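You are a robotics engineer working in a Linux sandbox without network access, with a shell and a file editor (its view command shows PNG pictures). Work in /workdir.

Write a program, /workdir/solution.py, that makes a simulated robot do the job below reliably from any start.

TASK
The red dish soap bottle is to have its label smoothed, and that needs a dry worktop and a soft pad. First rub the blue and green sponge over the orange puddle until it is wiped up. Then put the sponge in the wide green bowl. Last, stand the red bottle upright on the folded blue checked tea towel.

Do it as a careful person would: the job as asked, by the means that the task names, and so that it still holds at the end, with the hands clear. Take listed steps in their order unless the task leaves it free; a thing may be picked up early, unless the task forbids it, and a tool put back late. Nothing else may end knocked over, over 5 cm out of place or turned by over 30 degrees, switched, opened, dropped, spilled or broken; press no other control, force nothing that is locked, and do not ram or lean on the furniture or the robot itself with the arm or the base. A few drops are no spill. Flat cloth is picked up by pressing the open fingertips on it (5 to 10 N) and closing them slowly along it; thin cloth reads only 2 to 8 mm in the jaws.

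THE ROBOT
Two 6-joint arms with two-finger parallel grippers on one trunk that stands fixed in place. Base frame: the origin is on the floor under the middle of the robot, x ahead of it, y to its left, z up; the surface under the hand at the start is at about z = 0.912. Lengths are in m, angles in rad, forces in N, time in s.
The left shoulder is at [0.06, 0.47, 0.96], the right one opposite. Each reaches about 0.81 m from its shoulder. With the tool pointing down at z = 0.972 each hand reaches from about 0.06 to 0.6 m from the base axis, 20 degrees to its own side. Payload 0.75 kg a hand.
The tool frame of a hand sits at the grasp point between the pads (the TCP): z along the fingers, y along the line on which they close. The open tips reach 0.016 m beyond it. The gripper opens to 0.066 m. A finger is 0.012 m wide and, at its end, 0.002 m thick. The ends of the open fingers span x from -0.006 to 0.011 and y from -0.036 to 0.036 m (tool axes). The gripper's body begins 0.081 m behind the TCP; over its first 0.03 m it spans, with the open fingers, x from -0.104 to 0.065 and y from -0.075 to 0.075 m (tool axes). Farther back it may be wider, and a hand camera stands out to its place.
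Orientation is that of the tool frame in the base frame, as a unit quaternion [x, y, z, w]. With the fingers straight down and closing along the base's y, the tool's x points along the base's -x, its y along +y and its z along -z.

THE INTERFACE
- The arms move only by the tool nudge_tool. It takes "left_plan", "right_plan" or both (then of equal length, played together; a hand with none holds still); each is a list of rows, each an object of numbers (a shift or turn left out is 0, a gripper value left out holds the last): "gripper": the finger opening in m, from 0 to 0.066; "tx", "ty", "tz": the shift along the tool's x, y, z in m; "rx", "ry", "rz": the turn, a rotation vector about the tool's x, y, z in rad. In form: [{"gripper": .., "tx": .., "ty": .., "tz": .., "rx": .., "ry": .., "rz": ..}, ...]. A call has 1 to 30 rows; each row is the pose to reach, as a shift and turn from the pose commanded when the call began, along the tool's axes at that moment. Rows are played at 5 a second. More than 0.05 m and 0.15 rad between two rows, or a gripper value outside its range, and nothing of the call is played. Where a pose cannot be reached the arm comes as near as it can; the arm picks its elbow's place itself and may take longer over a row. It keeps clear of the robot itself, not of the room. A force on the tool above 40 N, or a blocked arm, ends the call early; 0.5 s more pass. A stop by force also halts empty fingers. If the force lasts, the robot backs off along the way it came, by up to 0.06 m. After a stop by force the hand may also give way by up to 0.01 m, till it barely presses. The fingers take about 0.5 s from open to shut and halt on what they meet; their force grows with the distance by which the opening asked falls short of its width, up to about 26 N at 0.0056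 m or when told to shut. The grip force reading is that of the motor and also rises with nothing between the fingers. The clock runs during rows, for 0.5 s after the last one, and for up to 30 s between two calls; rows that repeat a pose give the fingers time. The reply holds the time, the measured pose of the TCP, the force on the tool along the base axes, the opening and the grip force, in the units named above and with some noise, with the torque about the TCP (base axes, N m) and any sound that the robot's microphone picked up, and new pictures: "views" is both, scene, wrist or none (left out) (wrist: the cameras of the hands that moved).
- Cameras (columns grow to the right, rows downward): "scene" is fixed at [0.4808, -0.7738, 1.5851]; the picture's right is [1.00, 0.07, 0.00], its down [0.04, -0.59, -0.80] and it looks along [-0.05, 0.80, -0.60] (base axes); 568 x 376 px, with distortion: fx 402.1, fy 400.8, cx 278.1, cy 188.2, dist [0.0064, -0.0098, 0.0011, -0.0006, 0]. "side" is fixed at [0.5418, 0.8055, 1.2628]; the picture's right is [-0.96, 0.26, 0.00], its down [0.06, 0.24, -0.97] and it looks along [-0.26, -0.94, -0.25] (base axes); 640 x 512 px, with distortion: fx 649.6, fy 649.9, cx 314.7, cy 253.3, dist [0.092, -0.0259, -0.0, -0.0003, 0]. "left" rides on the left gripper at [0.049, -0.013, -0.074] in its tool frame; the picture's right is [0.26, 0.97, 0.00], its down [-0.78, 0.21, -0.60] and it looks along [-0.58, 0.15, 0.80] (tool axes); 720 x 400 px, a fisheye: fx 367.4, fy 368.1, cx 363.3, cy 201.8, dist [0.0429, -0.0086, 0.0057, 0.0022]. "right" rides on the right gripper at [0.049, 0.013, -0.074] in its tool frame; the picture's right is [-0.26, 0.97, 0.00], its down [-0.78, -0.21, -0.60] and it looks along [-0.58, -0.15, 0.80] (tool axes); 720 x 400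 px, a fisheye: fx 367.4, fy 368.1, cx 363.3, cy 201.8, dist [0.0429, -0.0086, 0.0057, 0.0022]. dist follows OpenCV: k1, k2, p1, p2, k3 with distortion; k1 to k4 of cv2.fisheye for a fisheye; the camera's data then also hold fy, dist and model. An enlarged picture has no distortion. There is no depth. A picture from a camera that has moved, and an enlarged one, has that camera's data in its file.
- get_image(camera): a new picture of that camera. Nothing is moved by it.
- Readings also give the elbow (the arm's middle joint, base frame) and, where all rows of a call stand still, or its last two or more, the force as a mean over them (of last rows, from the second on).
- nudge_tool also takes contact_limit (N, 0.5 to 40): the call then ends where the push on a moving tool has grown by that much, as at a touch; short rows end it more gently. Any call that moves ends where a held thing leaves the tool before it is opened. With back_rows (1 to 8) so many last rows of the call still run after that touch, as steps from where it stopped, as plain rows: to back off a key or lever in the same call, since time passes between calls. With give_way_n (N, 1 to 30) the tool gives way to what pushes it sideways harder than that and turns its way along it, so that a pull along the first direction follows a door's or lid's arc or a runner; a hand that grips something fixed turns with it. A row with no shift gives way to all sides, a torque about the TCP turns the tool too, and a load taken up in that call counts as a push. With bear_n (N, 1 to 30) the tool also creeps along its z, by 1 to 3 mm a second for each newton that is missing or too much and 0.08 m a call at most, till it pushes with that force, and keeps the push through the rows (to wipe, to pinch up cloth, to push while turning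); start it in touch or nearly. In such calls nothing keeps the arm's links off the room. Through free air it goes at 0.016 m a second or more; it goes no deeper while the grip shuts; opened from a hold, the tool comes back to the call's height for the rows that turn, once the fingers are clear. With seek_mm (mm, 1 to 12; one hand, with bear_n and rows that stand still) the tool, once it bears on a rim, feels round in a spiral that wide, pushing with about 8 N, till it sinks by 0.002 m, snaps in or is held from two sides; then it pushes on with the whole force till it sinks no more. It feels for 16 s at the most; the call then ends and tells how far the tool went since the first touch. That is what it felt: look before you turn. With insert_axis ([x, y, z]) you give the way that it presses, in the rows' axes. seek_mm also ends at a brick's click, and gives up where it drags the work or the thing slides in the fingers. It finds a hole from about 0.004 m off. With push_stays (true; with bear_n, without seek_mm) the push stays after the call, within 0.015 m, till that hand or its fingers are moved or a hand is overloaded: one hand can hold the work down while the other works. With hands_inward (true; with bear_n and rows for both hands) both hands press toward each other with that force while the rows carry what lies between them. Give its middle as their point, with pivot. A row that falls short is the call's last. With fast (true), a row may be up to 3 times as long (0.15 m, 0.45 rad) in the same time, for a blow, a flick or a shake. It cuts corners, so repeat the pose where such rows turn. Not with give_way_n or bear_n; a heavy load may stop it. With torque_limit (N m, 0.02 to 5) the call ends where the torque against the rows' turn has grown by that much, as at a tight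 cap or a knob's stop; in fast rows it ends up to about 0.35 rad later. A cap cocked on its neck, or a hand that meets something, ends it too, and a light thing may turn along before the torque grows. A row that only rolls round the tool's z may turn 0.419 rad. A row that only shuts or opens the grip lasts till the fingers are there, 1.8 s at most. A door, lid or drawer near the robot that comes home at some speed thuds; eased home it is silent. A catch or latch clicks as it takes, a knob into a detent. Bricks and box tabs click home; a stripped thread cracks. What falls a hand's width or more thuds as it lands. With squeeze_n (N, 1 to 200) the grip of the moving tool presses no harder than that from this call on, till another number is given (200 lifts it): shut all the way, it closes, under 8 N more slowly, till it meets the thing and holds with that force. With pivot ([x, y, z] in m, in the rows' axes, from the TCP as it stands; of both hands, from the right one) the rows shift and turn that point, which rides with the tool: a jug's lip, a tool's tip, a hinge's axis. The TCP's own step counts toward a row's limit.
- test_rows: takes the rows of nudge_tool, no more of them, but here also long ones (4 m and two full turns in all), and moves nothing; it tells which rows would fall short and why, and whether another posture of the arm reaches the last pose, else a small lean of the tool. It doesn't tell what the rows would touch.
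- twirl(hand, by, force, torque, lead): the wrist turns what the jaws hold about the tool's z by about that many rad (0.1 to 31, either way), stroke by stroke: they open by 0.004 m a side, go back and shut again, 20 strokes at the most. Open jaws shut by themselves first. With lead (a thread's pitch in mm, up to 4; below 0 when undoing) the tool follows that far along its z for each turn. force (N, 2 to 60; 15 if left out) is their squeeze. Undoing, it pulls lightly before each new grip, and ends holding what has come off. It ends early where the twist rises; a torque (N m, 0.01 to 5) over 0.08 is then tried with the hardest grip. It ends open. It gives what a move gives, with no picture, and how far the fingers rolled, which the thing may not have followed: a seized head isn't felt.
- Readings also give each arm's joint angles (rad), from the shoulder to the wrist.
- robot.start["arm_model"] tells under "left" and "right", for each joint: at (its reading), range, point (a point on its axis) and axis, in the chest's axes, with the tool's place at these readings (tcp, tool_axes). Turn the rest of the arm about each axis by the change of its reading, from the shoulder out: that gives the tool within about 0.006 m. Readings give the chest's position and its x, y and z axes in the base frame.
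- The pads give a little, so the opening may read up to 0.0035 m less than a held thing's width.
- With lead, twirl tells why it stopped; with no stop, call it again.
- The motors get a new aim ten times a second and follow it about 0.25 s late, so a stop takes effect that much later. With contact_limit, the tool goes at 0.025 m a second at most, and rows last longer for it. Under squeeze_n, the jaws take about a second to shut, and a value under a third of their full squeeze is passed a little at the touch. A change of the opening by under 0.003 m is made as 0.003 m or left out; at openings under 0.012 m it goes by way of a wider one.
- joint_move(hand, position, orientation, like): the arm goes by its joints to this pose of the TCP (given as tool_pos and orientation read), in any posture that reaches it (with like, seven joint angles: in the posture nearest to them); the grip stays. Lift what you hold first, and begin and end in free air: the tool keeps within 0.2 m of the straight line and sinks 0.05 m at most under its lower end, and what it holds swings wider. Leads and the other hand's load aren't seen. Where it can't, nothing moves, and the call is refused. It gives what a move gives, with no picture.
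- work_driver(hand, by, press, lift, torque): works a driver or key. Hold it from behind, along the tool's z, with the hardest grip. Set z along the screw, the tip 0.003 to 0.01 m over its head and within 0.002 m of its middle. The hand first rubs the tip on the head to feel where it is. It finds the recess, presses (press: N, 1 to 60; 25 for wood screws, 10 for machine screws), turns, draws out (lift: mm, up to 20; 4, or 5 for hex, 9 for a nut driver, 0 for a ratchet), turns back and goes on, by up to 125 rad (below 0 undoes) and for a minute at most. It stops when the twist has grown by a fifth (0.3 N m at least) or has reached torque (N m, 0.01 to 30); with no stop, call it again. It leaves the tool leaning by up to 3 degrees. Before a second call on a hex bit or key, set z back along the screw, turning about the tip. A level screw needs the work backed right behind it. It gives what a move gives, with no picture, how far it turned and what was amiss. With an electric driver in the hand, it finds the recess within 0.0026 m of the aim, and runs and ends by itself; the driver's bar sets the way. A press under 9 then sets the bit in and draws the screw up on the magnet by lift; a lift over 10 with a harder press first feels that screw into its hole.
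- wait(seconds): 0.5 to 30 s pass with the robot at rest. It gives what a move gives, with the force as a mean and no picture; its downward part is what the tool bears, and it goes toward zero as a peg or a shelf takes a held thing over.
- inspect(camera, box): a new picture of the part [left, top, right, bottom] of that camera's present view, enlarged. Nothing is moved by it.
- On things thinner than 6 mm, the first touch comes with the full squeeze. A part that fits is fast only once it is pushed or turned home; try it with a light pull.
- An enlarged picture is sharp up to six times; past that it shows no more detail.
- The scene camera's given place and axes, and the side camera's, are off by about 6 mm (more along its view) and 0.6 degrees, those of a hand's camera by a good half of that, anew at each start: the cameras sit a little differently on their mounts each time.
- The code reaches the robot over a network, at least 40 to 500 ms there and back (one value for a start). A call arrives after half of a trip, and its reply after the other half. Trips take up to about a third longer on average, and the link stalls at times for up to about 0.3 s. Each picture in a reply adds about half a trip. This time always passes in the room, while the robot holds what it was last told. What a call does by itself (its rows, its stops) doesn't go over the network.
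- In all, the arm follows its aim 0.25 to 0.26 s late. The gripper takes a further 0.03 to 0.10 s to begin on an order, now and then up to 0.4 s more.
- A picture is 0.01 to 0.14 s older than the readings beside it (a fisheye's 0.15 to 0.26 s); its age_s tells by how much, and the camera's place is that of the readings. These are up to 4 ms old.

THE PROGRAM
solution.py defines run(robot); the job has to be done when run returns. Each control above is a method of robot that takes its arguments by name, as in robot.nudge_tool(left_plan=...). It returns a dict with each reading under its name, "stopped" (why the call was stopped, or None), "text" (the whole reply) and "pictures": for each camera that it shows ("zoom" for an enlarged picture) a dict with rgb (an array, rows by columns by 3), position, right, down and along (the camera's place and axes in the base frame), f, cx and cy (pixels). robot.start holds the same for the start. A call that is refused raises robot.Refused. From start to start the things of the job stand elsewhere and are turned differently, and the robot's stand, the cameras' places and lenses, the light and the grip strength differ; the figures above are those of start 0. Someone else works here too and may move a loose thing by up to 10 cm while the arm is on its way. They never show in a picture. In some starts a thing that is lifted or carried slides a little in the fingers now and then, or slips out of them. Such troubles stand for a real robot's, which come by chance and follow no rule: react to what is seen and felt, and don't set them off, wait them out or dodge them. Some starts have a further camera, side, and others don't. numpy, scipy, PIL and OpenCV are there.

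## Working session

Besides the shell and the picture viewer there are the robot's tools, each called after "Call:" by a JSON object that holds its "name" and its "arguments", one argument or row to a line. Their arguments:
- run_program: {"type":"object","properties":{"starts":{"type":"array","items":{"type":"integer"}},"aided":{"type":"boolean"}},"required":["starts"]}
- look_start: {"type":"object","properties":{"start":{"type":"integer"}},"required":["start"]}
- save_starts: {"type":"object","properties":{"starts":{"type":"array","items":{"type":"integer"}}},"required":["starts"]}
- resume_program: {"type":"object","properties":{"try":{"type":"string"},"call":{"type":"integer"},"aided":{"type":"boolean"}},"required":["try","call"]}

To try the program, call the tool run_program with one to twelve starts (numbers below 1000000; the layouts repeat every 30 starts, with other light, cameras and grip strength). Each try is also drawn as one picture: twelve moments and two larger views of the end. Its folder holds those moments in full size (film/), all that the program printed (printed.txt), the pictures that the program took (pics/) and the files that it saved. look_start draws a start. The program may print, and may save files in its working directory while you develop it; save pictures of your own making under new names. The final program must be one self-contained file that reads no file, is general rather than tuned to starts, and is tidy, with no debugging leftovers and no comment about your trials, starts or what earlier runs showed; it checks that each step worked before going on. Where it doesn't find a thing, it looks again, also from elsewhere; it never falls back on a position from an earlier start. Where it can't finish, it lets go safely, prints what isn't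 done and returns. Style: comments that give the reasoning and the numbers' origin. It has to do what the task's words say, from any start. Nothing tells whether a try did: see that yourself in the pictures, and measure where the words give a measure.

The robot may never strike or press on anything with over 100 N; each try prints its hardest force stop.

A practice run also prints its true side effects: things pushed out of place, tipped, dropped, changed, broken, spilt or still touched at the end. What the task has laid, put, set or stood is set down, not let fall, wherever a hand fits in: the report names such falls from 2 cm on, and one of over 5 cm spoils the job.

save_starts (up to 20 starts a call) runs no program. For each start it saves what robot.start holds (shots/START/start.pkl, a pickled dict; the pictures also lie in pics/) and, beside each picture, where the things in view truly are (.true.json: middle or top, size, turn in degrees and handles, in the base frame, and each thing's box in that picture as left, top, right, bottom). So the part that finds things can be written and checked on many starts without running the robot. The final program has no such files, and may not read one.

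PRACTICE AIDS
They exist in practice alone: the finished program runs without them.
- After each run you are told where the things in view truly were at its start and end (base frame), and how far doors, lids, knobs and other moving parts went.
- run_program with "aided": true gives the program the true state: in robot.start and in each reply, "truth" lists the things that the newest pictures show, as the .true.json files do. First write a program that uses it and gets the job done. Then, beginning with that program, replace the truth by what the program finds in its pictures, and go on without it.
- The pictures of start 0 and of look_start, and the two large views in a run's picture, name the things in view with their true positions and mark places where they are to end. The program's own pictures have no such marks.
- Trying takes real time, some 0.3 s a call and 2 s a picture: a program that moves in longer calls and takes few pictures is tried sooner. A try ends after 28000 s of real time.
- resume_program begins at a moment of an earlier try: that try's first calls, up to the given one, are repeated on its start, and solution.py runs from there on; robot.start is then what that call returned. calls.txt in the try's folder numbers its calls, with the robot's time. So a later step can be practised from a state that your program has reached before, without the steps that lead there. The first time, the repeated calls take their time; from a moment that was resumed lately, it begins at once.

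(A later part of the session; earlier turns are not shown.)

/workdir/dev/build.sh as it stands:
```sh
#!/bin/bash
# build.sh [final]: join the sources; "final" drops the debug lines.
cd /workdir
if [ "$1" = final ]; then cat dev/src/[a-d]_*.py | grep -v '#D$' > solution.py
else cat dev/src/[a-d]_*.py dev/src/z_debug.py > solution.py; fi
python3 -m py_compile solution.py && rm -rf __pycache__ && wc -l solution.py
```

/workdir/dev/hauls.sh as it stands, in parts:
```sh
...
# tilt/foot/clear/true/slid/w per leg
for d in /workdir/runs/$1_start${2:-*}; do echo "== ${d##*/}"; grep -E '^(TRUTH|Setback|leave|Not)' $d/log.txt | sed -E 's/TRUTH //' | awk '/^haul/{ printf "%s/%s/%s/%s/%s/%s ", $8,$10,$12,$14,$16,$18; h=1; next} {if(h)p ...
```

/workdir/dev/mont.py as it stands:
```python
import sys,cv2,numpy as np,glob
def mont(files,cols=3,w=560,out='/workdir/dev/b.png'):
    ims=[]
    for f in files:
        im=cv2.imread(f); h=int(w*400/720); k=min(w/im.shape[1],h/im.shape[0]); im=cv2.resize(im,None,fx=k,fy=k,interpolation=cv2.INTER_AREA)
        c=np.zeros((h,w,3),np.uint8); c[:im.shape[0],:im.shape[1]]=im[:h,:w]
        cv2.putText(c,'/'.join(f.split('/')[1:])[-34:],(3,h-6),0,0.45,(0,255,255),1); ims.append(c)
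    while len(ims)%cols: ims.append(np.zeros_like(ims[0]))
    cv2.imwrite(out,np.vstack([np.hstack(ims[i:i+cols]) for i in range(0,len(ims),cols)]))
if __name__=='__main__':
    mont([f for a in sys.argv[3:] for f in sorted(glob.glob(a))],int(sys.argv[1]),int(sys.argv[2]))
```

Call:
{"name": "run_program", "arguments": {
  "starts": [193038,429,606,294021,487016,602]
}}

```text
start 193038: the program ran to its end; ended at 224 s after 187 calls; force stops 0; side effects: none; picture: runs/056_start193038/film.png
truly, at the start (base frame, m): block sponge middle [0.423, -0.119, 0.928]; pasta bowl middle [0.65, -0.15, 0.934], turned -90.0 degrees; dish soap squeeze bottle middle [0.589, 0.045, 1.024], turned 41.0 degrees; tea towel middle [0.518, 0.3, 0.915], its own corners [[0.393, 0.142, 0.913], [0.398, 0.143, 0.915], [0.397, 0.15, 0.916], [0.397, 0.155, 0.918]], 26% lying open; dishwasher program dial middle [0.335, -0.345, 0.795], turned to 0.0 degrees (shut 0.0, open 240.0)
truly, at the end (base frame, m): block sponge middle [0.653, -0.149, 0.937]; pasta bowl middle [0.65, -0.15, 0.934], turned -90.0 degrees; dish soap squeeze bottle middle [0.529, 0.32, 1.028], turned 65.0 degrees; tea towel middle [0.518, 0.3, 0.915], its own corners [[0.393, 0.142, 0.913], [0.398, 0.143, 0.915], [0.397, 0.15, 0.916], [0.397, 0.155, 0.918]], 26% lying open; dishwasher program dial middle [0.335, -0.345, 0.795], turned to 0.0 degrees (shut 0.0, open 240.0); tumbler middle [0.49, -0.49, 0.958], turned -90.0 degrees
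truly, parts that move: dishwasher program dial turns from 0 (shut) to 240 (open) degrees: 0 at the start, 0 to 0 on the way, 0 at the end; top left unit drawer slides from 0 (shut) to 600 (open) mm: 0 at the start, 0 to 0 on the way, 0 at the end; second left unit drawer slides from 0 (shut) to 600 (open) mm: 0 at the start, 0 to 0 on the way, 0 at the end; dial turns from 0 (shut) to 355 (open) degrees: 0 at the start, 0 to 0 on the way, 0 at the end
INJECT sponge [-8.5 -2.8]
INJECT bowl [-0.3 -9.2]
INJECT bottle [ 2.3 -3. ]
INJECT towel [-1.5  5.9]
Done: the puddle is wiped up, the sponge is in the bowl, and the bottle stands on the towel.

start 429: the program ran to its end; ended at 197 s after 150 calls; force stops 0; side effects: none; picture: runs/056_start429/film.png
truly, at the start (base frame, m): block sponge middle [0.306, -0.244, 0.928]; pasta bowl middle [0.6, -0.15, 0.934], turned -90.0 degrees; dish soap squeeze bottle middle [0.531, 0.086, 1.024], turned -10.0 degrees; tea towel middle [0.468, 0.3, 0.915], its own corners [[0.343, 0.142, 0.913], [0.348, 0.143, 0.915], [0.347, 0.15, 0.916], [0.347, 0.155, 0.918]], 26% lying open; dishwasher program dial middle [0.285, -0.345, 0.795], turned to 0.0 degrees (shut 0.0, open 240.0)
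truly, at the end (base frame, m): block sponge middle [0.603, -0.146, 0.938]; pasta bowl middle [0.6, -0.15, 0.934], turned -90.0 degrees; dish soap squeeze bottle middle [0.487, 0.311, 1.027], turned 4.0 degrees; tea towel middle [0.468, 0.3, 0.915], its own corners [[0.343, 0.142, 0.913], [0.348, 0.143, 0.915], [0.347, 0.15, 0.916], [0.347, 0.155, 0.918]], 26% lying open; dishwasher program dial middle [0.285, -0.345, 0.795], turned to 0.0 degrees (shut 0.0, open 240.0); tumbler middle [0.44, -0.49, 0.958], turned -90.0 degrees
truly, parts that move: dishwasher program dial turns from 0 (shut) to 240 (open) degrees: 0 at the start, 0 to 0 on the way, 0 at the end; top left unit drawer slides from 0 (shut) to 600 (open) mm: 0 at the start, 0 to 0 on the way, 0 at the end; dishwasher power button slides from 0 (shut) to 2 (open) mm: -0 at the start, -0 to -0 on the way, -0 at the end; dishwasher start button slides from 0 (shut) to 2 (open) mm: -0 at the start, -0 to -0 on the way, -0 at the end; second left unit drawer slides from 0 (shut) to 600 (open) mm: 0 at the start, 0 to 0 on the way, 0 at the end; dial turns from 0 (shut) to 355 (open) degrees: 0 at the start, 0 to 0 on the way, 0 at the end
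INJECT sponge [ 2.4 -6.2]
INJECT bowl [-0.7 -7.2]
INJECT bottle [1.1 3.1]
INJECT towel [0.5 9.5]
Setback: the bottle isn't where it was.
Done: the puddle is wiped up, the sponge is in the bowl, and the bottle stands on the towel.

start 606: the program ran to its end; ended at 282 s after 237 calls; force stops 0; side effects: none; picture: runs/056_start606/film.png
truly, at the start (base frame, m): block sponge middle [0.488, -0.197, 0.928]; pasta bowl middle [0.65, -0.2, 0.934], turned -90.0 degrees; dish soap squeeze bottle middle [0.638, 0.029, 1.024], turned 169.0 degrees; tea towel middle [0.518, 0.25, 0.915], its own corners [[0.393, 0.092, 0.913], [0.398, 0.093, 0.915], [0.397, 0.1, 0.916], [0.397, 0.105, 0.918]], 26% lying open; dishwasher program dial middle [0.335, -0.395, 0.795], turned to 0.0 degrees (shut 0.0, open 240.0)
truly, at the end (base frame, m): block sponge middle [0.652, -0.205, 0.936]; pasta bowl middle [0.653, -0.207, 0.934], turned -101.0 degrees; dish soap squeeze bottle middle [0.535, 0.256, 1.027], turned -173.0 degrees; tea towel middle [0.518, 0.25, 0.915], its own corners [[0.393, 0.092, 0.913], [0.398, 0.093, 0.915], [0.397, 0.1, 0.916], [0.397, 0.105, 0.918]], 26% lying open; dishwasher program dial middle [0.335, -0.395, 0.795], turned to 0.0 degrees (shut 0.0, open 240.0); tumbler middle [0.49, -0.54, 0.958], turned -90.0 degrees
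truly, parts that move: dishwasher program dial turns from 0 (shut) to 240 (open) degrees: 0 at the start, 0 to 0 on the way, 0 at the end; top left unit drawer slides from 0 (shut) to 600 (open) mm: 0 at the start, 0 to 0 on the way, 0 at the end; second left unit drawer slides from 0 (shut) to 600 (open) mm: 0 at the start, 0 to 0 on the way, 0 at the end; dial turns from 0 (shut) to 355 (open) degrees: 0 at the start, 0 to 0 on the way, 0 at the end
INJECT sponge [-5.6 -1.2]
INJECT bowl [ 2.9 -9.5]
INJECT bottle [-2.5  0.8]
INJECT towel [-1.3 -5.8]
Done: the puddle is wiped up, the sponge is in the bowl, and the bottle stands on the towel.

start 294021: the program ran to its end; ended at 252 s after 224 calls; force stops 0; side effects: none; picture: runs/056_start294021/film.png
truly, at the start (base frame, m): block sponge middle [0.433, -0.231, 0.928]; pasta bowl middle [0.65, -0.15, 0.934], turned -90.0 degrees; dish soap squeeze bottle middle [0.629, 0.053, 1.024], turned -40.0 degrees; tea towel middle [0.518, 0.3, 0.915], its own corners [[0.393, 0.142, 0.913], [0.398, 0.143, 0.915], [0.397, 0.15, 0.916], [0.397, 0.155, 0.918]], 26% lying open; dishwasher program dial middle [0.335, -0.345, 0.795], turned to 0.0 degrees (shut 0.0, open 240.0)
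truly, at the end (base frame, m): block sponge middle [0.652, -0.159, 0.939]; pasta bowl middle [0.65, -0.15, 0.934], turned -90.0 degrees; dish soap squeeze bottle middle [0.524, 0.297, 1.028], turned -19.0 degrees; tea towel middle [0.518, 0.3, 0.915], its own corners [[0.393, 0.142, 0.913], [0.398, 0.143, 0.915], [0.397, 0.15, 0.916], [0.397, 0.155, 0.918]], 26% lying open; dishwasher program dial middle [0.335, -0.345, 0.795], turned to 0.0 degrees (shut 0.0, open 240.0); tumbler middle [0.49, -0.49, 0.958], turned -90.0 degrees
truly, parts that move: dishwasher program dial turns from 0 (shut) to 240 (open) degrees: 0 at the start, 0 to 0 on the way, 0 at the end; top left unit drawer slides from 0 (shut) to 600 (open) mm: 0 at the start, 0 to 0 on the way, 0 at the end; dishwasher power button slides from 0 (shut) to 2 (open) mm: -0 at the start, -0 to -0 on the way, -0 at the end; dishwasher start button slides from 0 (shut) to 2 (open) mm: -0 at the start, -0 to -0 on the way, -0 at the end; second left unit drawer slides from 0 (shut) to 600 (open) mm: 0 at the start, 0 to 0 on the way, 0 at the end; dial turns from 0 (shut) to 355 (open) degrees: 0 at the start, 0 to 0 on the way, 0 at the end
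INJECT sponge [-8.3  4.1]
Setback: the sponge isn't where it was.
INJECT bowl [-1.  -8.8]
INJECT bottle [2.4 1.3]
INJECT towel [-2.3  3.4]
Done: the puddle is wiped up, the sponge is in the bowl, and the bottle stands on the towel.

start 487016: the program ran to its end; ended at 218 s after 160 calls; force stops 0; side effects: none; picture: runs/056_start487016/film.png
truly, at the start (base frame, m): block sponge middle [0.346, -0.314, 0.928]; pasta bowl middle [0.55, -0.2, 0.934], turned -90.0 degrees; dish soap squeeze bottle middle [0.472, 0.013, 1.024], turned 107.0 degrees; tea towel middle [0.418, 0.25, 0.915], its own corners [[0.293, 0.092, 0.913], [0.298, 0.093, 0.915], [0.297, 0.1, 0.916], [0.297, 0.105, 0.918]], 26% lying open; tumbler middle [0.39, -0.54, 0.958], turned -90.0 degrees
truly, at the end (base frame, m): block sponge middle [0.552, -0.201, 0.937]; pasta bowl middle [0.55, -0.2, 0.934], turned -90.0 degrees; dish soap squeeze bottle middle [0.421, 0.246, 1.027], turned 145.0 degrees; tea towel middle [0.418, 0.25, 0.915], its own corners [[0.293, 0.092, 0.913], [0.298, 0.093, 0.915], [0.297, 0.1, 0.916], [0.297, 0.105, 0.918]], 26% lying open; dishwasher program dial middle [0.235, -0.395, 0.795], turned to 0.0 degrees (shut 0.0, open 240.0); tumbler middle [0.39, -0.54, 0.958], turned -90.0 degrees
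truly, parts that move: top left unit drawer slides from 0 (shut) to 600 (open) mm: 0 at the start, 0 to 0 on the way, 0 at the end; second left unit drawer slides from 0 (shut) to 600 (open) mm: 0 at the start, 0 to 0 on the way, 0 at the end; dial turns from 0 (shut) to 355 (open) degrees: 0 at the start, 0 to 0 on the way, 0 at the end; dishwasher program dial turns from 0 (shut) to 240 (open) degrees: 0 at the start, 0 to 0 on the way, 0 at the end
INJECT sponge [2.1 8.8]
INJECT bowl [-6.3 -1.8]
INJECT bottle [1.7 2.8]
INJECT towel [1.6 8. ]
Setback: the bottle has slid in the fingers.
Done: the puddle is wiped up, the sponge is in the bowl, and the bottle stands on the towel.

start 602: the program ran to its end; ended at 216 s after 163 calls; force stops 0; side effects: none; picture: runs/056_start602/film.png
truly, at the start (base frame, m): block sponge middle [0.303, -0.248, 0.928]; pasta bowl middle [0.55, -0.15, 0.934], turned -90.0 degrees; dish soap squeeze bottle middle [0.526, 0.047, 1.024], turned -71.0 degrees; tea towel middle [0.418, 0.3, 0.915], its own corners [[0.293, 0.142, 0.913], [0.298, 0.143, 0.915], [0.297, 0.15, 0.916], [0.297, 0.155, 0.918]], 26% lying open; dishwasher program dial middle [0.235, -0.345, 0.795], turned to 0.0 degrees (shut 0.0, open 240.0); tumbler middle [0.39, -0.49, 0.958], turned -90.0 degrees
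truly, at the end (base frame, m): block sponge middle [0.546, -0.154, 0.938]; pasta bowl middle [0.55, -0.15, 0.934], turned -90.0 degrees; dish soap squeeze bottle middle [0.42, 0.26, 1.027], turned -54.0 degrees; tea towel middle [0.418, 0.3, 0.915], its own corners [[0.293, 0.142, 0.913], [0.298, 0.143, 0.915], [0.297, 0.15, 0.916], [0.298, 0.155, 0.918]], 26% lying open; tumbler middle [0.39, -0.49, 0.958], turned -90.0 degrees; dishwasher program dial middle [0.235, -0.345, 0.795], turned to 0.0 degrees (shut 0.0, open 240.0)
truly, parts that move: dishwasher program dial turns from 0 (shut) to 240 (open) degrees: 0 at the start, 0 to 0 on the way, 0 at the end; top left unit drawer slides from 0 (shut) to 600 (open) mm: 0 at the start, 0 to 0 on the way, 0 at the end; dishwasher power button slides from 0 (shut) to 2 (open) mm: -0 at the start, -0 to -0 on the way, -0 at the end; dishwasher start button slides from 0 (shut) to 2 (open) mm: -0 at the start, -0 to -0 on the way, -0 at the end; second left unit drawer slides from 0 (shut) to 600 (open) mm: 0 at the start, 0 to 0 on the way, 0 at the end; dial turns from 0 (shut) to 355 (open) degrees: 0 at the start, 0 to 0 on the way, 0 at the end
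INJECT sponge [ 7.5 -6.3]
Setback: the sponge isn't where it was.
INJECT bowl [-4.8  1.7]
INJECT bottle [0.7 2.7]
INJECT towel [-2.8  5.3]
Done: the puddle is wiped up, the sponge is in the bowl, and the bottle stands on the towel.
```

```bash
cd /workdir && grep -H "stayed" runs/056_*/log.txt | sed -E 's/ +/ /g; s/yaw.*fit/fit/; s#runs/##; s#/log.txt##'; dev/build.sh final && cp solution.py dev/final_v4.py && rm -rf dev/src_v4 && cp -r dev/src dev/src_v4; awk 'length>120' solution.py | wc -l; grep -n -E "tell\(|show\(|truth|#D|open\(|imwrite|INJECT" solution.py; python3 -m pyflakes solution.py 2>&1 | head; grep -n "def stow_sponge" -A28 solution.py
```

```text
056_start193038:stayed by scene [ 0.6485 -0.2431 0.912 ] fit 0.00
056_start193038:stayed by scene [ 0.6547 -0.1518 0.912 ] fit 0.93
056_start294021:stayed by scene [ 0.6407 -0.2496 0.912 ] fit 0.00
056_start294021:stayed by scene [ 0.6505 -0.1614 0.912 ] fit 1.00
056_start429:stayed by scene [ 0.5969 -0.2071 0.912 ] fit 0.00
056_start429:stayed by scene [ 0.6035 -0.1345 0.912 ] fit 1.00
056_start487016:stayed by scene [ 0.5461 -0.2066 0.912 ] fit 1.00
056_start487016:stayed by scene [ 0.5506 -0.2046 0.912 ] fit 1.00
056_start602:stayed by scene [ 0.5427 -0.1732 0.912 ] fit 0.73
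056_start602:stayed by scene [ 0.5485 -0.1743 0.912 ] fit 1.00
056_start606:stayed by scene [ 0.6898 -0.297 0.912 ] fit 0.00
056_start606:stayed by scene [ 0.6628 -0.203 0.912 ] fit 1.00
1555 solution.py
0
python3.13: No module named pyflakes
1305:    def stow_sponge(self):
1306-        arm = self.right
1307-        self.locate_bowl()
1308-        if self.held != "sponge":
1309-            if self.sponge_in_bowl():
1310-                return
1311-            self.pick_sponge()
1312-        self.locate_bottle()
1313-        # With 1.5 cm to spare over the rim, the sponge clears the bowl even if that is moved meanwhile.
1314-        over = BOWL_H + 0.015
1315-        self.move(arm, at_height(arm.position, self.sponge_height + over), step=0.012, within=0.006)
1316-        for last in (False, False, True):
1317-            position, axes = self.bowl_pose(over - BOWL_FLOOR)
1318-            self.travel(arm, position - 0.04 * level(arm.heading_to(position)), axes, step=0.015)
1319-            if last or self.bowl_has_stayed():
1320-                break
1321-            # It has been moved, or the arm hides all of it. Either way a search needs a clear view.
1322-            self.hold_sponge_aside(over)
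1323-            self.locate_bowl()
1324-        self.move(arm, *self.bowl_pose(0.02), step=0.012, within=0.008)
1325-        self.put_down_sponge(BOWL_FLOOR)
1326-        self.stand_back(arm)
1327-        self.locate_bowl()
1328-        if not self.sponge_in_bowl():
1329-            raise Setback("the sponge isn't in the bowl")
1330-
1331-    # ----- The bottle --------------------------------------------------------------------------
1332-    def carry_costs(self, arm, starts, goals):
1333-        """For each start and goal, what it costs the arm to carry the bottle so: 1, and the risks."""
```

Call:
{"name": "run_program", "arguments": {
  "starts": [510000,511021,512012,513003,514024,515015,516006,517027,518018,519009,520030,521021]
}}

```text
start 510000: the program ran to its end; ended at 154 s after 108 calls; force stops 0; side effects: none; picture: runs/057_start510000/film.png
truly, at the start (base frame, m): block sponge middle [0.28, -0.316, 0.928]; pasta bowl middle [0.55, -0.2, 0.934], turned -90.0 degrees; dish soap squeeze bottle middle [0.483, 0.019, 1.024], turned -1.0 degrees; tea towel middle [0.418, 0.25, 0.915], its own corners [[0.293, 0.092, 0.913], [0.298, 0.093, 0.915], [0.297, 0.1, 0.916], [0.297, 0.105, 0.918]], 26% lying open; dishwasher program dial middle [0.235, -0.395, 0.795], turned to 0.0 degrees (shut 0.0, open 240.0)
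truly, at the end (base frame, m): block sponge middle [0.552, -0.199, 0.937]; pasta bowl middle [0.55, -0.2, 0.934], turned -90.0 degrees; dish soap squeeze bottle middle [0.43, 0.247, 1.027], turned 1.0 degrees; tea towel middle [0.418, 0.25, 0.915], its own corners [[0.293, 0.092, 0.913], [0.298, 0.093, 0.915], [0.297, 0.1, 0.916], [0.297, 0.105, 0.918]], 26% lying open; dishwasher program dial middle [0.235, -0.395, 0.795], turned to 0.0 degrees (shut 0.0, open 240.0); tumbler middle [0.39, -0.54, 0.958], turned -90.0 degrees
truly, parts that move: dishwasher program dial turns from 0 (shut) to 240 (open) degrees: 0 at the start, 0 to 0 on the way, 0 at the end; top left unit drawer slides from 0 (shut) to 600 (open) mm: 0 at the start, 0 to 0 on the way, 0 at the end; dishwasher start button slides from 0 (shut) to 2 (open) mm: -0 at the start, -0 to -0 on the way, -0 at the end; second left unit drawer slides from 0 (shut) to 600 (open) mm: 0 at the start, 0 to 0 on the way, 0 at the end; dial turns from 0 (shut) to 355 (open) degrees: 0 at the start, 0 to 0 on the way, 0 at the end
Done: the puddle is wiped up, the sponge is in the bowl, and the bottle stands on the towel.

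start 511021: the program ran to its end; ended at 180 s after 135 calls; force stops 0; side effects: none; picture: runs/057_start511021/film.png
truly, at the start (base frame, m): block sponge middle [0.333, -0.234, 0.928]; pasta bowl middle [0.6, -0.2, 0.934], turned -90.0 degrees; dish soap squeeze bottle middle [0.492, 0.023, 1.024], turned 85.0 degrees; tea towel middle [0.468, 0.25, 0.915], its own corners [[0.343, 0.092, 0.913], [0.348, 0.093, 0.915], [0.347, 0.1, 0.916], [0.347, 0.105, 0.918]], 26% lying open; dishwasher program dial middle [0.285, -0.395, 0.795], turned to 0.0 degrees (shut 0.0, open 240.0); tumbler middle [0.44, -0.54, 0.958], turned -90.0 degrees
truly, at the end (base frame, m): block sponge middle [0.606, -0.193, 0.94]; pasta bowl middle [0.6, -0.2, 0.934], turned -90.0 degrees; dish soap squeeze bottle middle [0.486, 0.26, 1.027], turned 129.0 degrees; tea towel middle [0.468, 0.25, 0.915], its own corners [[0.343, 0.092, 0.913], [0.348, 0.093, 0.915], [0.347, 0.1, 0.916], [0.347, 0.105, 0.918]], 26% lying open; dishwasher program dial middle [0.285, -0.395, 0.795], turned to 0.0 degrees (shut 0.0, open 240.0); tumbler middle [0.44, -0.54, 0.958], turned -90.0 degrees
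truly, parts that move: dishwasher program dial turns from 0 (shut) to 240 (open) degrees: 0 at the start, 0 to 0 on the way, 0 at the end; top left unit drawer slides from 0 (shut) to 600 (open) mm: 0 at the start, 0 to 0 on the way, 0 at the end; second left unit drawer slides from 0 (shut) to 600 (open) mm: 0 at the start, 0 to 0 on the way, 0 at the end; dial turns from 0 (shut) to 355 (open) degrees: 0 at the start, 0 to 0 on the way, 0 at the end
Setback: the bottle has slid in the fingers.
Done: the puddle is wiped up, the sponge is in the bowl, and the bottle stands on the towel.

start 512012: the program ran to its end; ended at 153 s after 121 calls; force stops 0; side effects: none; picture: runs/057_start512012/film.png
truly, at the start (base frame, m): block sponge middle [0.303, -0.248, 0.928]; pasta bowl middle [0.55, -0.15, 0.934], turned -90.0 degrees; dish soap squeeze bottle middle [0.526, 0.047, 1.024], turned -71.0 degrees; tea towel middle [0.418, 0.3, 0.915], its own corners [[0.293, 0.142, 0.913], [0.298, 0.143, 0.915], [0.297, 0.15, 0.916], [0.297, 0.155, 0.918]], 26% lying open; dishwasher program dial middle [0.235, -0.345, 0.795], turned to 0.0 degrees (shut 0.0, open 240.0); tumbler middle [0.39, -0.49, 0.958], turned -90.0 degrees
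truly, at the end (base frame, m): block sponge middle [0.549, -0.162, 0.941]; pasta bowl middle [0.55, -0.15, 0.934], turned -90.0 degrees; dish soap squeeze bottle middle [0.417, 0.286, 1.027], turned -55.0 degrees; tea towel middle [0.418, 0.3, 0.915], its own corners [[0.293, 0.142, 0.913], [0.298, 0.143, 0.915], [0.297, 0.15, 0.916], [0.297, 0.155, 0.918]], 26% lying open; tumbler middle [0.39, -0.49, 0.958], turned -90.0 degrees; dishwasher program dial middle [0.235, -0.345, 0.795], turned to 0.0 degrees (shut 0.0, open 240.0)
truly, parts that move: dishwasher program dial turns from 0 (shut) to 240 (open) degrees: 0 at the start, 0 to 0 on the way, 0 at the end; top left unit drawer slides from 0 (shut) to 600 (open) mm: 0 at the start, 0 to 0 on the way, 0 at the end; dishwasher power button slides from 0 (shut) to 2 (open) mm: -0 at the start, -0 to -0 on the way, -0 at the end; dishwasher start button slides from 0 (shut) to 2 (open) mm: -0 at the start, -0 to -0 on the way, -0 at the end; second left unit drawer slides from 0 (shut) to 600 (open) mm: 0 at the start, 0 to 0 on the way, 0 at the end; dial turns from 0 (shut) to 355 (open) degrees: 0 at the start, 0 to 0 on the way, 0 at the end
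Done: the puddle is wiped up, the sponge is in the bowl, and the bottle stands on the towel.

start 513003: the program ran to its end; ended at 253 s after 174 calls; force stops 0; side effects: none; picture: runs/057_start513003/film.png
truly, at the start (base frame, m): block sponge middle [0.467, -0.315, 0.928]; pasta bowl middle [0.65, -0.25, 0.934], turned -90.0 degrees; dish soap squeeze bottle middle [0.63, -0.084, 1.024], turned -2.0 degrees; tea towel middle [0.518, 0.2, 0.915], its own corners [[0.393, 0.042, 0.913], [0.398, 0.043, 0.915], [0.397, 0.05, 0.916], [0.397, 0.055, 0.918]], 26% lying open; dishwasher program dial middle [0.335, -0.445, 0.795], turned to 0.0 degrees (shut 0.0, open 240.0)
truly, at the end (base frame, m): block sponge middle [0.648, -0.246, 0.937]; pasta bowl middle [0.65, -0.25, 0.934], turned -90.0 degrees; dish soap squeeze bottle middle [0.531, 0.208, 1.027], turned 29.0 degrees; tea towel middle [0.518, 0.199, 0.915], its own corners [[0.392, 0.041, 0.913], [0.397, 0.043, 0.915], [0.396, 0.049, 0.916], [0.397, 0.054, 0.918]], 26% lying open; dishwasher program dial middle [0.335, -0.445, 0.795], turned to 0.0 degrees (shut 0.0, open 240.0); tumbler middle [0.49, -0.59, 0.958], turned -90.0 degrees
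truly, parts that move: dishwasher program dial turns from 0 (shut) to 240 (open) degrees: 0 at the start, 0 to 0 on the way, 0 at the end; top left unit drawer slides from 0 (shut) to 600 (open) mm: 0 at the start, 0 to 0 on the way, 0 at the end; second left unit drawer slides from 0 (shut) to 600 (open) mm: 0 at the start, 0 to 0 on the way, 0 at the end; dial turns from 0 (shut) to 355 (open) degrees: 0 at the start, 0 to 0 on the way, 0 at the end
Setback: the bottle has slid in the fingers.
Done: the puddle is wiped up, the sponge is in the bowl, and the bottle stands on the towel.

start 514024: the program ran to its end; ended at 239 s after 147 calls; force stops 0; side effects: none; picture: runs/057_start514024/film.png
truly, at the start (base frame, m): block sponge middle [0.339, -0.168, 0.928]; pasta bowl middle [0.6, -0.2, 0.934], turned -90.0 degrees; dish soap squeeze bottle middle [0.563, -0.024, 1.024], turned 101.0 degrees; tea towel middle [0.468, 0.25, 0.915], its own corners [[0.343, 0.092, 0.913], [0.348, 0.093, 0.915], [0.347, 0.1, 0.916], [0.347, 0.105, 0.918]], 26% lying open; dishwasher power button middle [0.294, -0.335, 0.789], slid to -0.0 (shut 0.0, open 0.002); dishwasher program dial middle [0.285, -0.395, 0.795], turned to 0.0 degrees (shut 0.0, open 240.0); tumbler middle [0.44, -0.54, 0.958], turned -90.0 degrees
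truly, at the end (base frame, m): block sponge middle [0.599, -0.202, 0.936]; pasta bowl middle [0.6, -0.2, 0.934], turned -90.0 degrees; dish soap squeeze bottle middle [0.478, 0.251, 1.027], turned 124.0 degrees; tea towel middle [0.468, 0.25, 0.915], its own corners [[0.343, 0.092, 0.913], [0.348, 0.093, 0.915], [0.347, 0.1, 0.916], [0.347, 0.105, 0.918]], 26% lying open; dishwasher power button middle [0.294, -0.335, 0.789], slid to -0.0 (shut 0.0, open 0.002); dishwasher program dial middle [0.285, -0.395, 0.795], turned to 0.0 degrees (shut 0.0, open 240.0); tumbler middle [0.44, -0.54, 0.958], turned -90.0 degrees
truly, parts that move: dishwasher power button slides from 0 (shut) to 2 (open) mm: -0 at the start, -0 to -0 on the way, -0 at the end; dishwasher program dial turns from 0 (shut) to 240 (open) degrees: 0 at the start, 0 to 0 on the way, 0 at the end; top left unit drawer slides from 0 (shut) to 600 (open) mm: 0 at the start, 0 to 0 on the way, 0 at the end; second left unit drawer slides from 0 (shut) to 600 (open) mm: 0 at the start, 0 to 0 on the way, 0 at the end; dial turns from 0 (shut) to 355 (open) degrees: 0 at the start, 0 to 0 on the way, 0 at the end
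Done: the puddle is wiped up, the sponge is in the bowl, and the bottle stands on the towel.

start 515015: the program ran to its end; ended at 172 s after 105 calls; force stops 0; side effects: none; picture: runs/057_start515015/film.png
truly, at the start (base frame, m): block sponge middle [0.332, -0.26, 0.928]; pasta bowl middle [0.55, -0.15, 0.934], turned -90.0 degrees; dish soap squeeze bottle middle [0.467, 0.081, 1.024], turned -121.0 degrees; tea towel middle [0.418, 0.3, 0.915], its own corners [[0.293, 0.142, 0.913], [0.298, 0.143, 0.915], [0.297, 0.15, 0.916], [0.297, 0.155, 0.918]], 26% lying open; dishwasher power button middle [0.244, -0.285, 0.789], slid to -0.0 (shut 0.0, open 0.002); dishwasher program dial middle [0.235, -0.345, 0.795], turned to 0.0 degrees (shut 0.0, open 240.0)
truly, at the end (base frame, m): block sponge middle [0.549, -0.148, 0.937]; pasta bowl middle [0.55, -0.15, 0.934], turned -90.0 degrees; dish soap squeeze bottle middle [0.419, 0.292, 1.027], turned -104.0 degrees; tea towel middle [0.418, 0.3, 0.915], its own corners [[0.293, 0.142, 0.913], [0.298, 0.143, 0.915], [0.297, 0.15, 0.916], [0.297, 0.155, 0.918]], 26% lying open; dishwasher power button middle [0.244, -0.285, 0.789], slid to -0.0 (shut 0.0, open 0.002); tumbler middle [0.39, -0.49, 0.958], turned -90.0 degrees; dishwasher program dial middle [0.235, -0.345, 0.795], turned to 0.0 degrees (shut 0.0, open 240.0)
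truly, parts that move: dishwasher power button slides from 0 (shut) to 2 (open) mm: -0 at the start, -0 to -0 on the way, -0 at the end; dishwasher program dial turns from 0 (shut) to 240 (open) degrees: 0 at the start, 0 to 0 on the way, 0 at the end; top left unit drawer slides from 0 (shut) to 600 (open) mm: 0 at the start, 0 to 0 on the way, 0 at the end; dishwasher start button slides from 0 (shut) to 2 (open) mm: -0 at the start, -0 to -0 on the way, -0 at the end; second left unit drawer slides from 0 (shut) to 600 (open) mm: 0 at the start, 0 to 0 on the way, 0 at the end; dial turns from 0 (shut) to 355 (open) degrees: 0 at the start, 0 to 0 on the way, 0 at the end
Done: the puddle is wiped up, the sponge is in the bowl, and the bottle stands on the towel.

start 516006: the program ran to its end; ended at 430 s after 316 calls; force stops 0; side effects: none; picture: runs/057_start516006/film.png
truly, at the start (base frame, m): block sponge middle [0.488, -0.197, 0.928]; pasta bowl middle [0.65, -0.2, 0.934], turned -90.0 degrees; dish soap squeeze bottle middle [0.638, 0.029, 1.024], turned 169.0 degrees; tea towel middle [0.518, 0.25, 0.915], its own corners [[0.393, 0.092, 0.913], [0.398, 0.093, 0.915], [0.397, 0.1, 0.916], [0.397, 0.105, 0.918]], 26% lying open; dishwasher program dial middle [0.335, -0.395, 0.795], turned to 0.0 degrees (shut 0.0, open 240.0)
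truly, at the end (base frame, m): block sponge middle [0.665, -0.198, 0.942]; pasta bowl middle [0.651, -0.204, 0.934], turned -95.0 degrees; dish soap squeeze bottle middle [0.536, 0.263, 1.027], turned 163.0 degrees; tea towel middle [0.518, 0.25, 0.915], its own corners [[0.393, 0.092, 0.913], [0.398, 0.093, 0.915], [0.397, 0.1, 0.916], [0.398, 0.105, 0.918]], 26% lying open; dishwasher program dial middle [0.335, -0.395, 0.795], turned to 0.0 degrees (shut 0.0, open 240.0); tumbler middle [0.49, -0.54, 0.958], turned -90.0 degrees
truly, parts that move: dishwasher program dial turns from 0 (shut) to 240 (open) degrees: 0 at the start, 0 to 0 on the way, 0 at the end; top left unit drawer slides from 0 (shut) to 600 (open) mm: 0 at the start, 0 to 0 on the way, 0 at the end; second left unit drawer slides from 0 (shut) to 600 (open) mm: 0 at the start, 0 to 0 on the way, 0 at the end; dial turns from 0 (shut) to 355 (open) degrees: 0 at the start, 0 to 0 on the way, 0 at the end
Setback: the bottle has slid in the fingers.
Setback: the bottle has slid in the fingers.
Done: the puddle is wiped up, the sponge is in the bowl, and the bottle stands on the towel.

start 517027: the program ran to its end; ended at 232 s after 167 calls; force stops 0; side effects: none; picture: runs/057_start517027/film.png
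truly, at the start (base frame, m): block sponge middle [0.364, -0.32, 0.928]; pasta bowl middle [0.65, -0.25, 0.934], turned -90.0 degrees; dish soap squeeze bottle middle [0.588, -0.03, 1.024], turned 148.0 degrees; tea towel middle [0.518, 0.2, 0.915], its own corners [[0.393, 0.042, 0.913], [0.398, 0.043, 0.915], [0.397, 0.05, 0.916], [0.397, 0.055, 0.918]], 26% lying open; dishwasher program dial middle [0.335, -0.445, 0.795], turned to 0.0 degrees (shut 0.0, open 240.0)
truly, at the end (base frame, m): block sponge middle [0.65, -0.248, 0.937]; pasta bowl middle [0.65, -0.25, 0.934], turned -90.0 degrees; dish soap squeeze bottle middle [0.525, 0.209, 1.027], turned 163.0 degrees; tea towel middle [0.518, 0.2, 0.915], its own corners [[0.393, 0.042, 0.913], [0.398, 0.043, 0.915], [0.397, 0.05, 0.916], [0.397, 0.055, 0.918]], 26% lying open; dishwasher program dial middle [0.335, -0.445, 0.795], turned to 0.0 degrees (shut 0.0, open 240.0); tumbler middle [0.49, -0.59, 0.958], turned -90.0 degrees
truly, parts that move: dishwasher program dial turns from 0 (shut) to 240 (open) degrees: 0 at the start, 0 to 0 on the way, 0 at the end; top left unit drawer slides from 0 (shut) to 600 (open) mm: 0 at the start, 0 to 0 on the way, 0 at the end; dishwasher power button slides from 0 (shut) to 2 (open) mm: -0 at the start, -0 to -0 on the way, -0 at the end; dishwasher start button slides from 0 (shut) to 2 (open) mm: -0 at the start, -0 to -0 on the way, -0 at the end; second left unit drawer slides from 0 (shut) to 600 (open) mm: 0 at the start, 0 to 0 on the way, 0 at the end; dial turns from 0 (shut) to 355 (open) degrees: 0 at the start, 0 to 0 on the way, 0 at the end
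Setback: the bottle has slid in the fingers.
Done: the puddle is wiped up, the sponge is in the bowl, and the bottle stands on the towel.

start 518018: the program ran to its end; ended at 189 s after 143 calls; force stops 0; side effects: none; picture: runs/057_start518018/film.png
truly, at the start (base frame, m): block sponge middle [0.406, -0.136, 0.928]; pasta bowl middle [0.65, -0.15, 0.934], turned -90.0 degrees; dish soap squeeze bottle middle [0.58, 0.028, 1.024], turned 16.0 degrees; tea towel middle [0.518, 0.3, 0.915], its own corners [[0.393, 0.142, 0.913], [0.398, 0.143, 0.915], [0.397, 0.15, 0.916], [0.397, 0.155, 0.918]], 26% lying open; dishwasher program dial middle [0.335, -0.345, 0.795], turned to 0.0 degrees (shut 0.0, open 240.0)
truly, at the end (base frame, m): block sponge middle [0.661, -0.146, 0.941]; pasta bowl middle [0.65, -0.15, 0.934], turned -90.0 degrees; dish soap squeeze bottle middle [0.525, 0.306, 1.028], turned 39.0 degrees; tea towel middle [0.518, 0.3, 0.915], its own corners [[0.393, 0.142, 0.913], [0.398, 0.143, 0.915], [0.397, 0.15, 0.916], [0.397, 0.155, 0.918]], 26% lying open; dishwasher program dial middle [0.335, -0.345, 0.795], turned to 0.0 degrees (shut 0.0, open 240.0); tumbler middle [0.49, -0.49, 0.958], turned -90.0 degrees
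truly, parts that move: dishwasher program dial turns from 0 (shut) to 240 (open) degrees: 0 at the start, 0 to 0 on the way, 0 at the end; top left unit drawer slides from 0 (shut) to 600 (open) mm: 0 at the start, 0 to 0 on the way, 0 at the end; second left unit drawer slides from 0 (shut) to 600 (open) mm: 0 at the start, 0 to 0 on the way, 0 at the end; dial turns from 0 (shut) to 355 (open) degrees: 0 at the start, 0 to 0 on the way, 0 at the end
Done: the puddle is wiped up, the sponge is in the bowl, and the bottle stands on the towel.

start 519009: the program ran to its end; ended at 172 s after 106 calls; force stops 0; side effects: none; picture: runs/057_start519009/film.png
truly, at the start (base frame, m): block sponge middle [0.306, -0.244, 0.928]; pasta bowl middle [0.6, -0.15, 0.934], turned -90.0 degrees; dish soap squeeze bottle middle [0.531, 0.086, 1.024], turned -10.0 degrees; tea towel middle [0.468, 0.3, 0.915], its own corners [[0.343, 0.142, 0.913], [0.348, 0.143, 0.915], [0.347, 0.15, 0.916], [0.347, 0.155, 0.918]], 26% lying open; dishwasher program dial middle [0.285, -0.345, 0.795], turned to 0.0 degrees (shut 0.0, open 240.0)
truly, at the end (base frame, m): block sponge middle [0.606, -0.144, 0.939]; pasta bowl middle [0.6, -0.15, 0.934], turned -90.0 degrees; dish soap squeeze bottle middle [0.482, 0.303, 1.027], turned 5.0 degrees; tea towel middle [0.468, 0.3, 0.915], its own corners [[0.343, 0.142, 0.913], [0.348, 0.143, 0.915], [0.347, 0.15, 0.916], [0.347, 0.155, 0.918]], 26% lying open; dishwasher program dial middle [0.285, -0.345, 0.795], turned to 0.0 degrees (shut 0.0, open 240.0); tumbler middle [0.44, -0.49, 0.958], turned -90.0 degrees
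truly, parts that move: dishwasher program dial turns from 0 (shut) to 240 (open) degrees: 0 at the start, 0 to 0 on the way, 0 at the end; top left unit drawer slides from 0 (shut) to 600 (open) mm: 0 at the start, 0 to 0 on the way, 0 at the end; dishwasher power button slides from 0 (shut) to 2 (open) mm: -0 at the start, -0 to -0 on the way, -0 at the end; dishwasher start button slides from 0 (shut) to 2 (open) mm: -0 at the start, -0 to -0 on the way, -0 at the end; second left unit drawer slides from 0 (shut) to 600 (open) mm: 0 at the start, 0 to 0 on the way, 0 at the end; dial turns from 0 (shut) to 355 (open) degrees: 0 at the start, 0 to 0 on the way, 0 at the end
Done: the puddle is wiped up, the sponge is in the bowl, and the bottle stands on the towel.

start 520030: the program ran to its end; ended at 310 s after 232 calls; force stops 0; side effects: none; picture: runs/057_start520030/film.png
truly, at the start (base frame, m): block sponge middle [0.377, -0.235, 0.928]; pasta bowl middle [0.65, -0.2, 0.934], turned -90.0 degrees; dish soap squeeze bottle middle [0.601, 0.043, 1.024], turned -174.0 degrees; tea towel middle [0.518, 0.25, 0.915], its own corners [[0.393, 0.092, 0.913], [0.398, 0.093, 0.915], [0.397, 0.1, 0.916], [0.397, 0.105, 0.918]], 26% lying open
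truly, at the end (base frame, m): block sponge middle [0.659, -0.2, 0.94]; pasta bowl middle [0.65, -0.2, 0.934], turned -90.0 degrees; dish soap squeeze bottle middle [0.541, 0.257, 1.027], turned 170.0 degrees; tea towel middle [0.518, 0.25, 0.915], its own corners [[0.393, 0.092, 0.913], [0.398, 0.093, 0.915], [0.397, 0.1, 0.916], [0.397, 0.105, 0.918]], 26% lying open; dishwasher program dial middle [0.335, -0.395, 0.795], turned to 0.0 degrees (shut 0.0, open 240.0); tumbler middle [0.49, -0.54, 0.958], turned -90.0 degrees
truly, parts that move: dishwasher program dial turns from 0 (shut) to 240 (open) degrees: 0 at the start, 0 to 0 on the way, 0 at the end; top left unit drawer slides from 0 (shut) to 600 (open) mm: 0 at the start, 0 to 0 on the way, 0 at the end; second left unit drawer slides from 0 (shut) to 600 (open) mm: 0 at the start, 0 to 0 on the way, 0 at the end; dial turns from 0 (shut) to 355 (open) degrees: 0 at the start, 0 to 0 on the way, 0 at the end
Setback: the bottle has slid in the fingers.
Setback: the bottle has slid in the fingers.
Done: the puddle is wiped up, the sponge is in the bowl, and the bottle stands on the towel.

start 521021: the program ran to its end; ended at 228 s after 144 calls; force stops 0; side effects: none; picture: runs/057_start521021/film.png
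truly, at the start (base frame, m): block sponge middle [0.355, -0.325, 0.928]; pasta bowl middle [0.65, -0.25, 0.934], turned -90.0 degrees; dish soap squeeze bottle middle [0.604, -0.078, 1.024], turned 165.0 degrees; tea towel middle [0.518, 0.2, 0.915], its own corners [[0.393, 0.042, 0.913], [0.398, 0.043, 0.915], [0.397, 0.05, 0.916], [0.397, 0.055, 0.918]], 26% lying open; dishwasher program dial middle [0.335, -0.445, 0.795], turned to 0.0 degrees (shut 0.0, open 240.0)
truly, at the end (base frame, m): block sponge middle [0.656, -0.257, 0.939]; pasta bowl middle [0.65, -0.25, 0.934], turned -90.0 degrees; dish soap squeeze bottle middle [0.528, 0.211, 1.027], turned -166.0 degrees; tea towel middle [0.518, 0.2, 0.915], its own corners [[0.393, 0.042, 0.913], [0.398, 0.043, 0.915], [0.397, 0.05, 0.916], [0.397, 0.055, 0.918]], 26% lying open; dishwasher program dial middle [0.335, -0.445, 0.795], turned to 0.0 degrees (shut 0.0, open 240.0); tumbler middle [0.49, -0.59, 0.958], turned -90.0 degrees
truly, parts that move: dishwasher program dial turns from 0 (shut) to 240 (open) degrees: 0 at the start, 0 to 0 on the way, 0 at the end; top left unit drawer slides from 0 (shut) to 600 (open) mm: 0 at the start, 0 to 0 on the way, 0 at the end; dishwasher power button slides from 0 (shut) to 2 (open) mm: -0 at the start, -0 to -0 on the way, -0 at the end; dishwasher start button slides from 0 (shut) to 2 (open) mm: -0 at the start, -0 to -0 on the way, -0 at the end; second left unit drawer slides from 0 (shut) to 600 (open) mm: 0 at the start, 0 to 0 on the way, 0 at the end; dial turns from 0 (shut) to 355 (open) degrees: 0 at the start, 0 to 0 on the way, 0 at the end
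Done: the puddle is wiped up, the sponge is in the bowl, and the bottle stands on the towel.
```

```bash
cd /workdir && python3 dev/mont.py 4 480 $(for d in runs/057_*; do ls $d/film/00_* $d/film/11_*; done)
```

```text
(no output)
```

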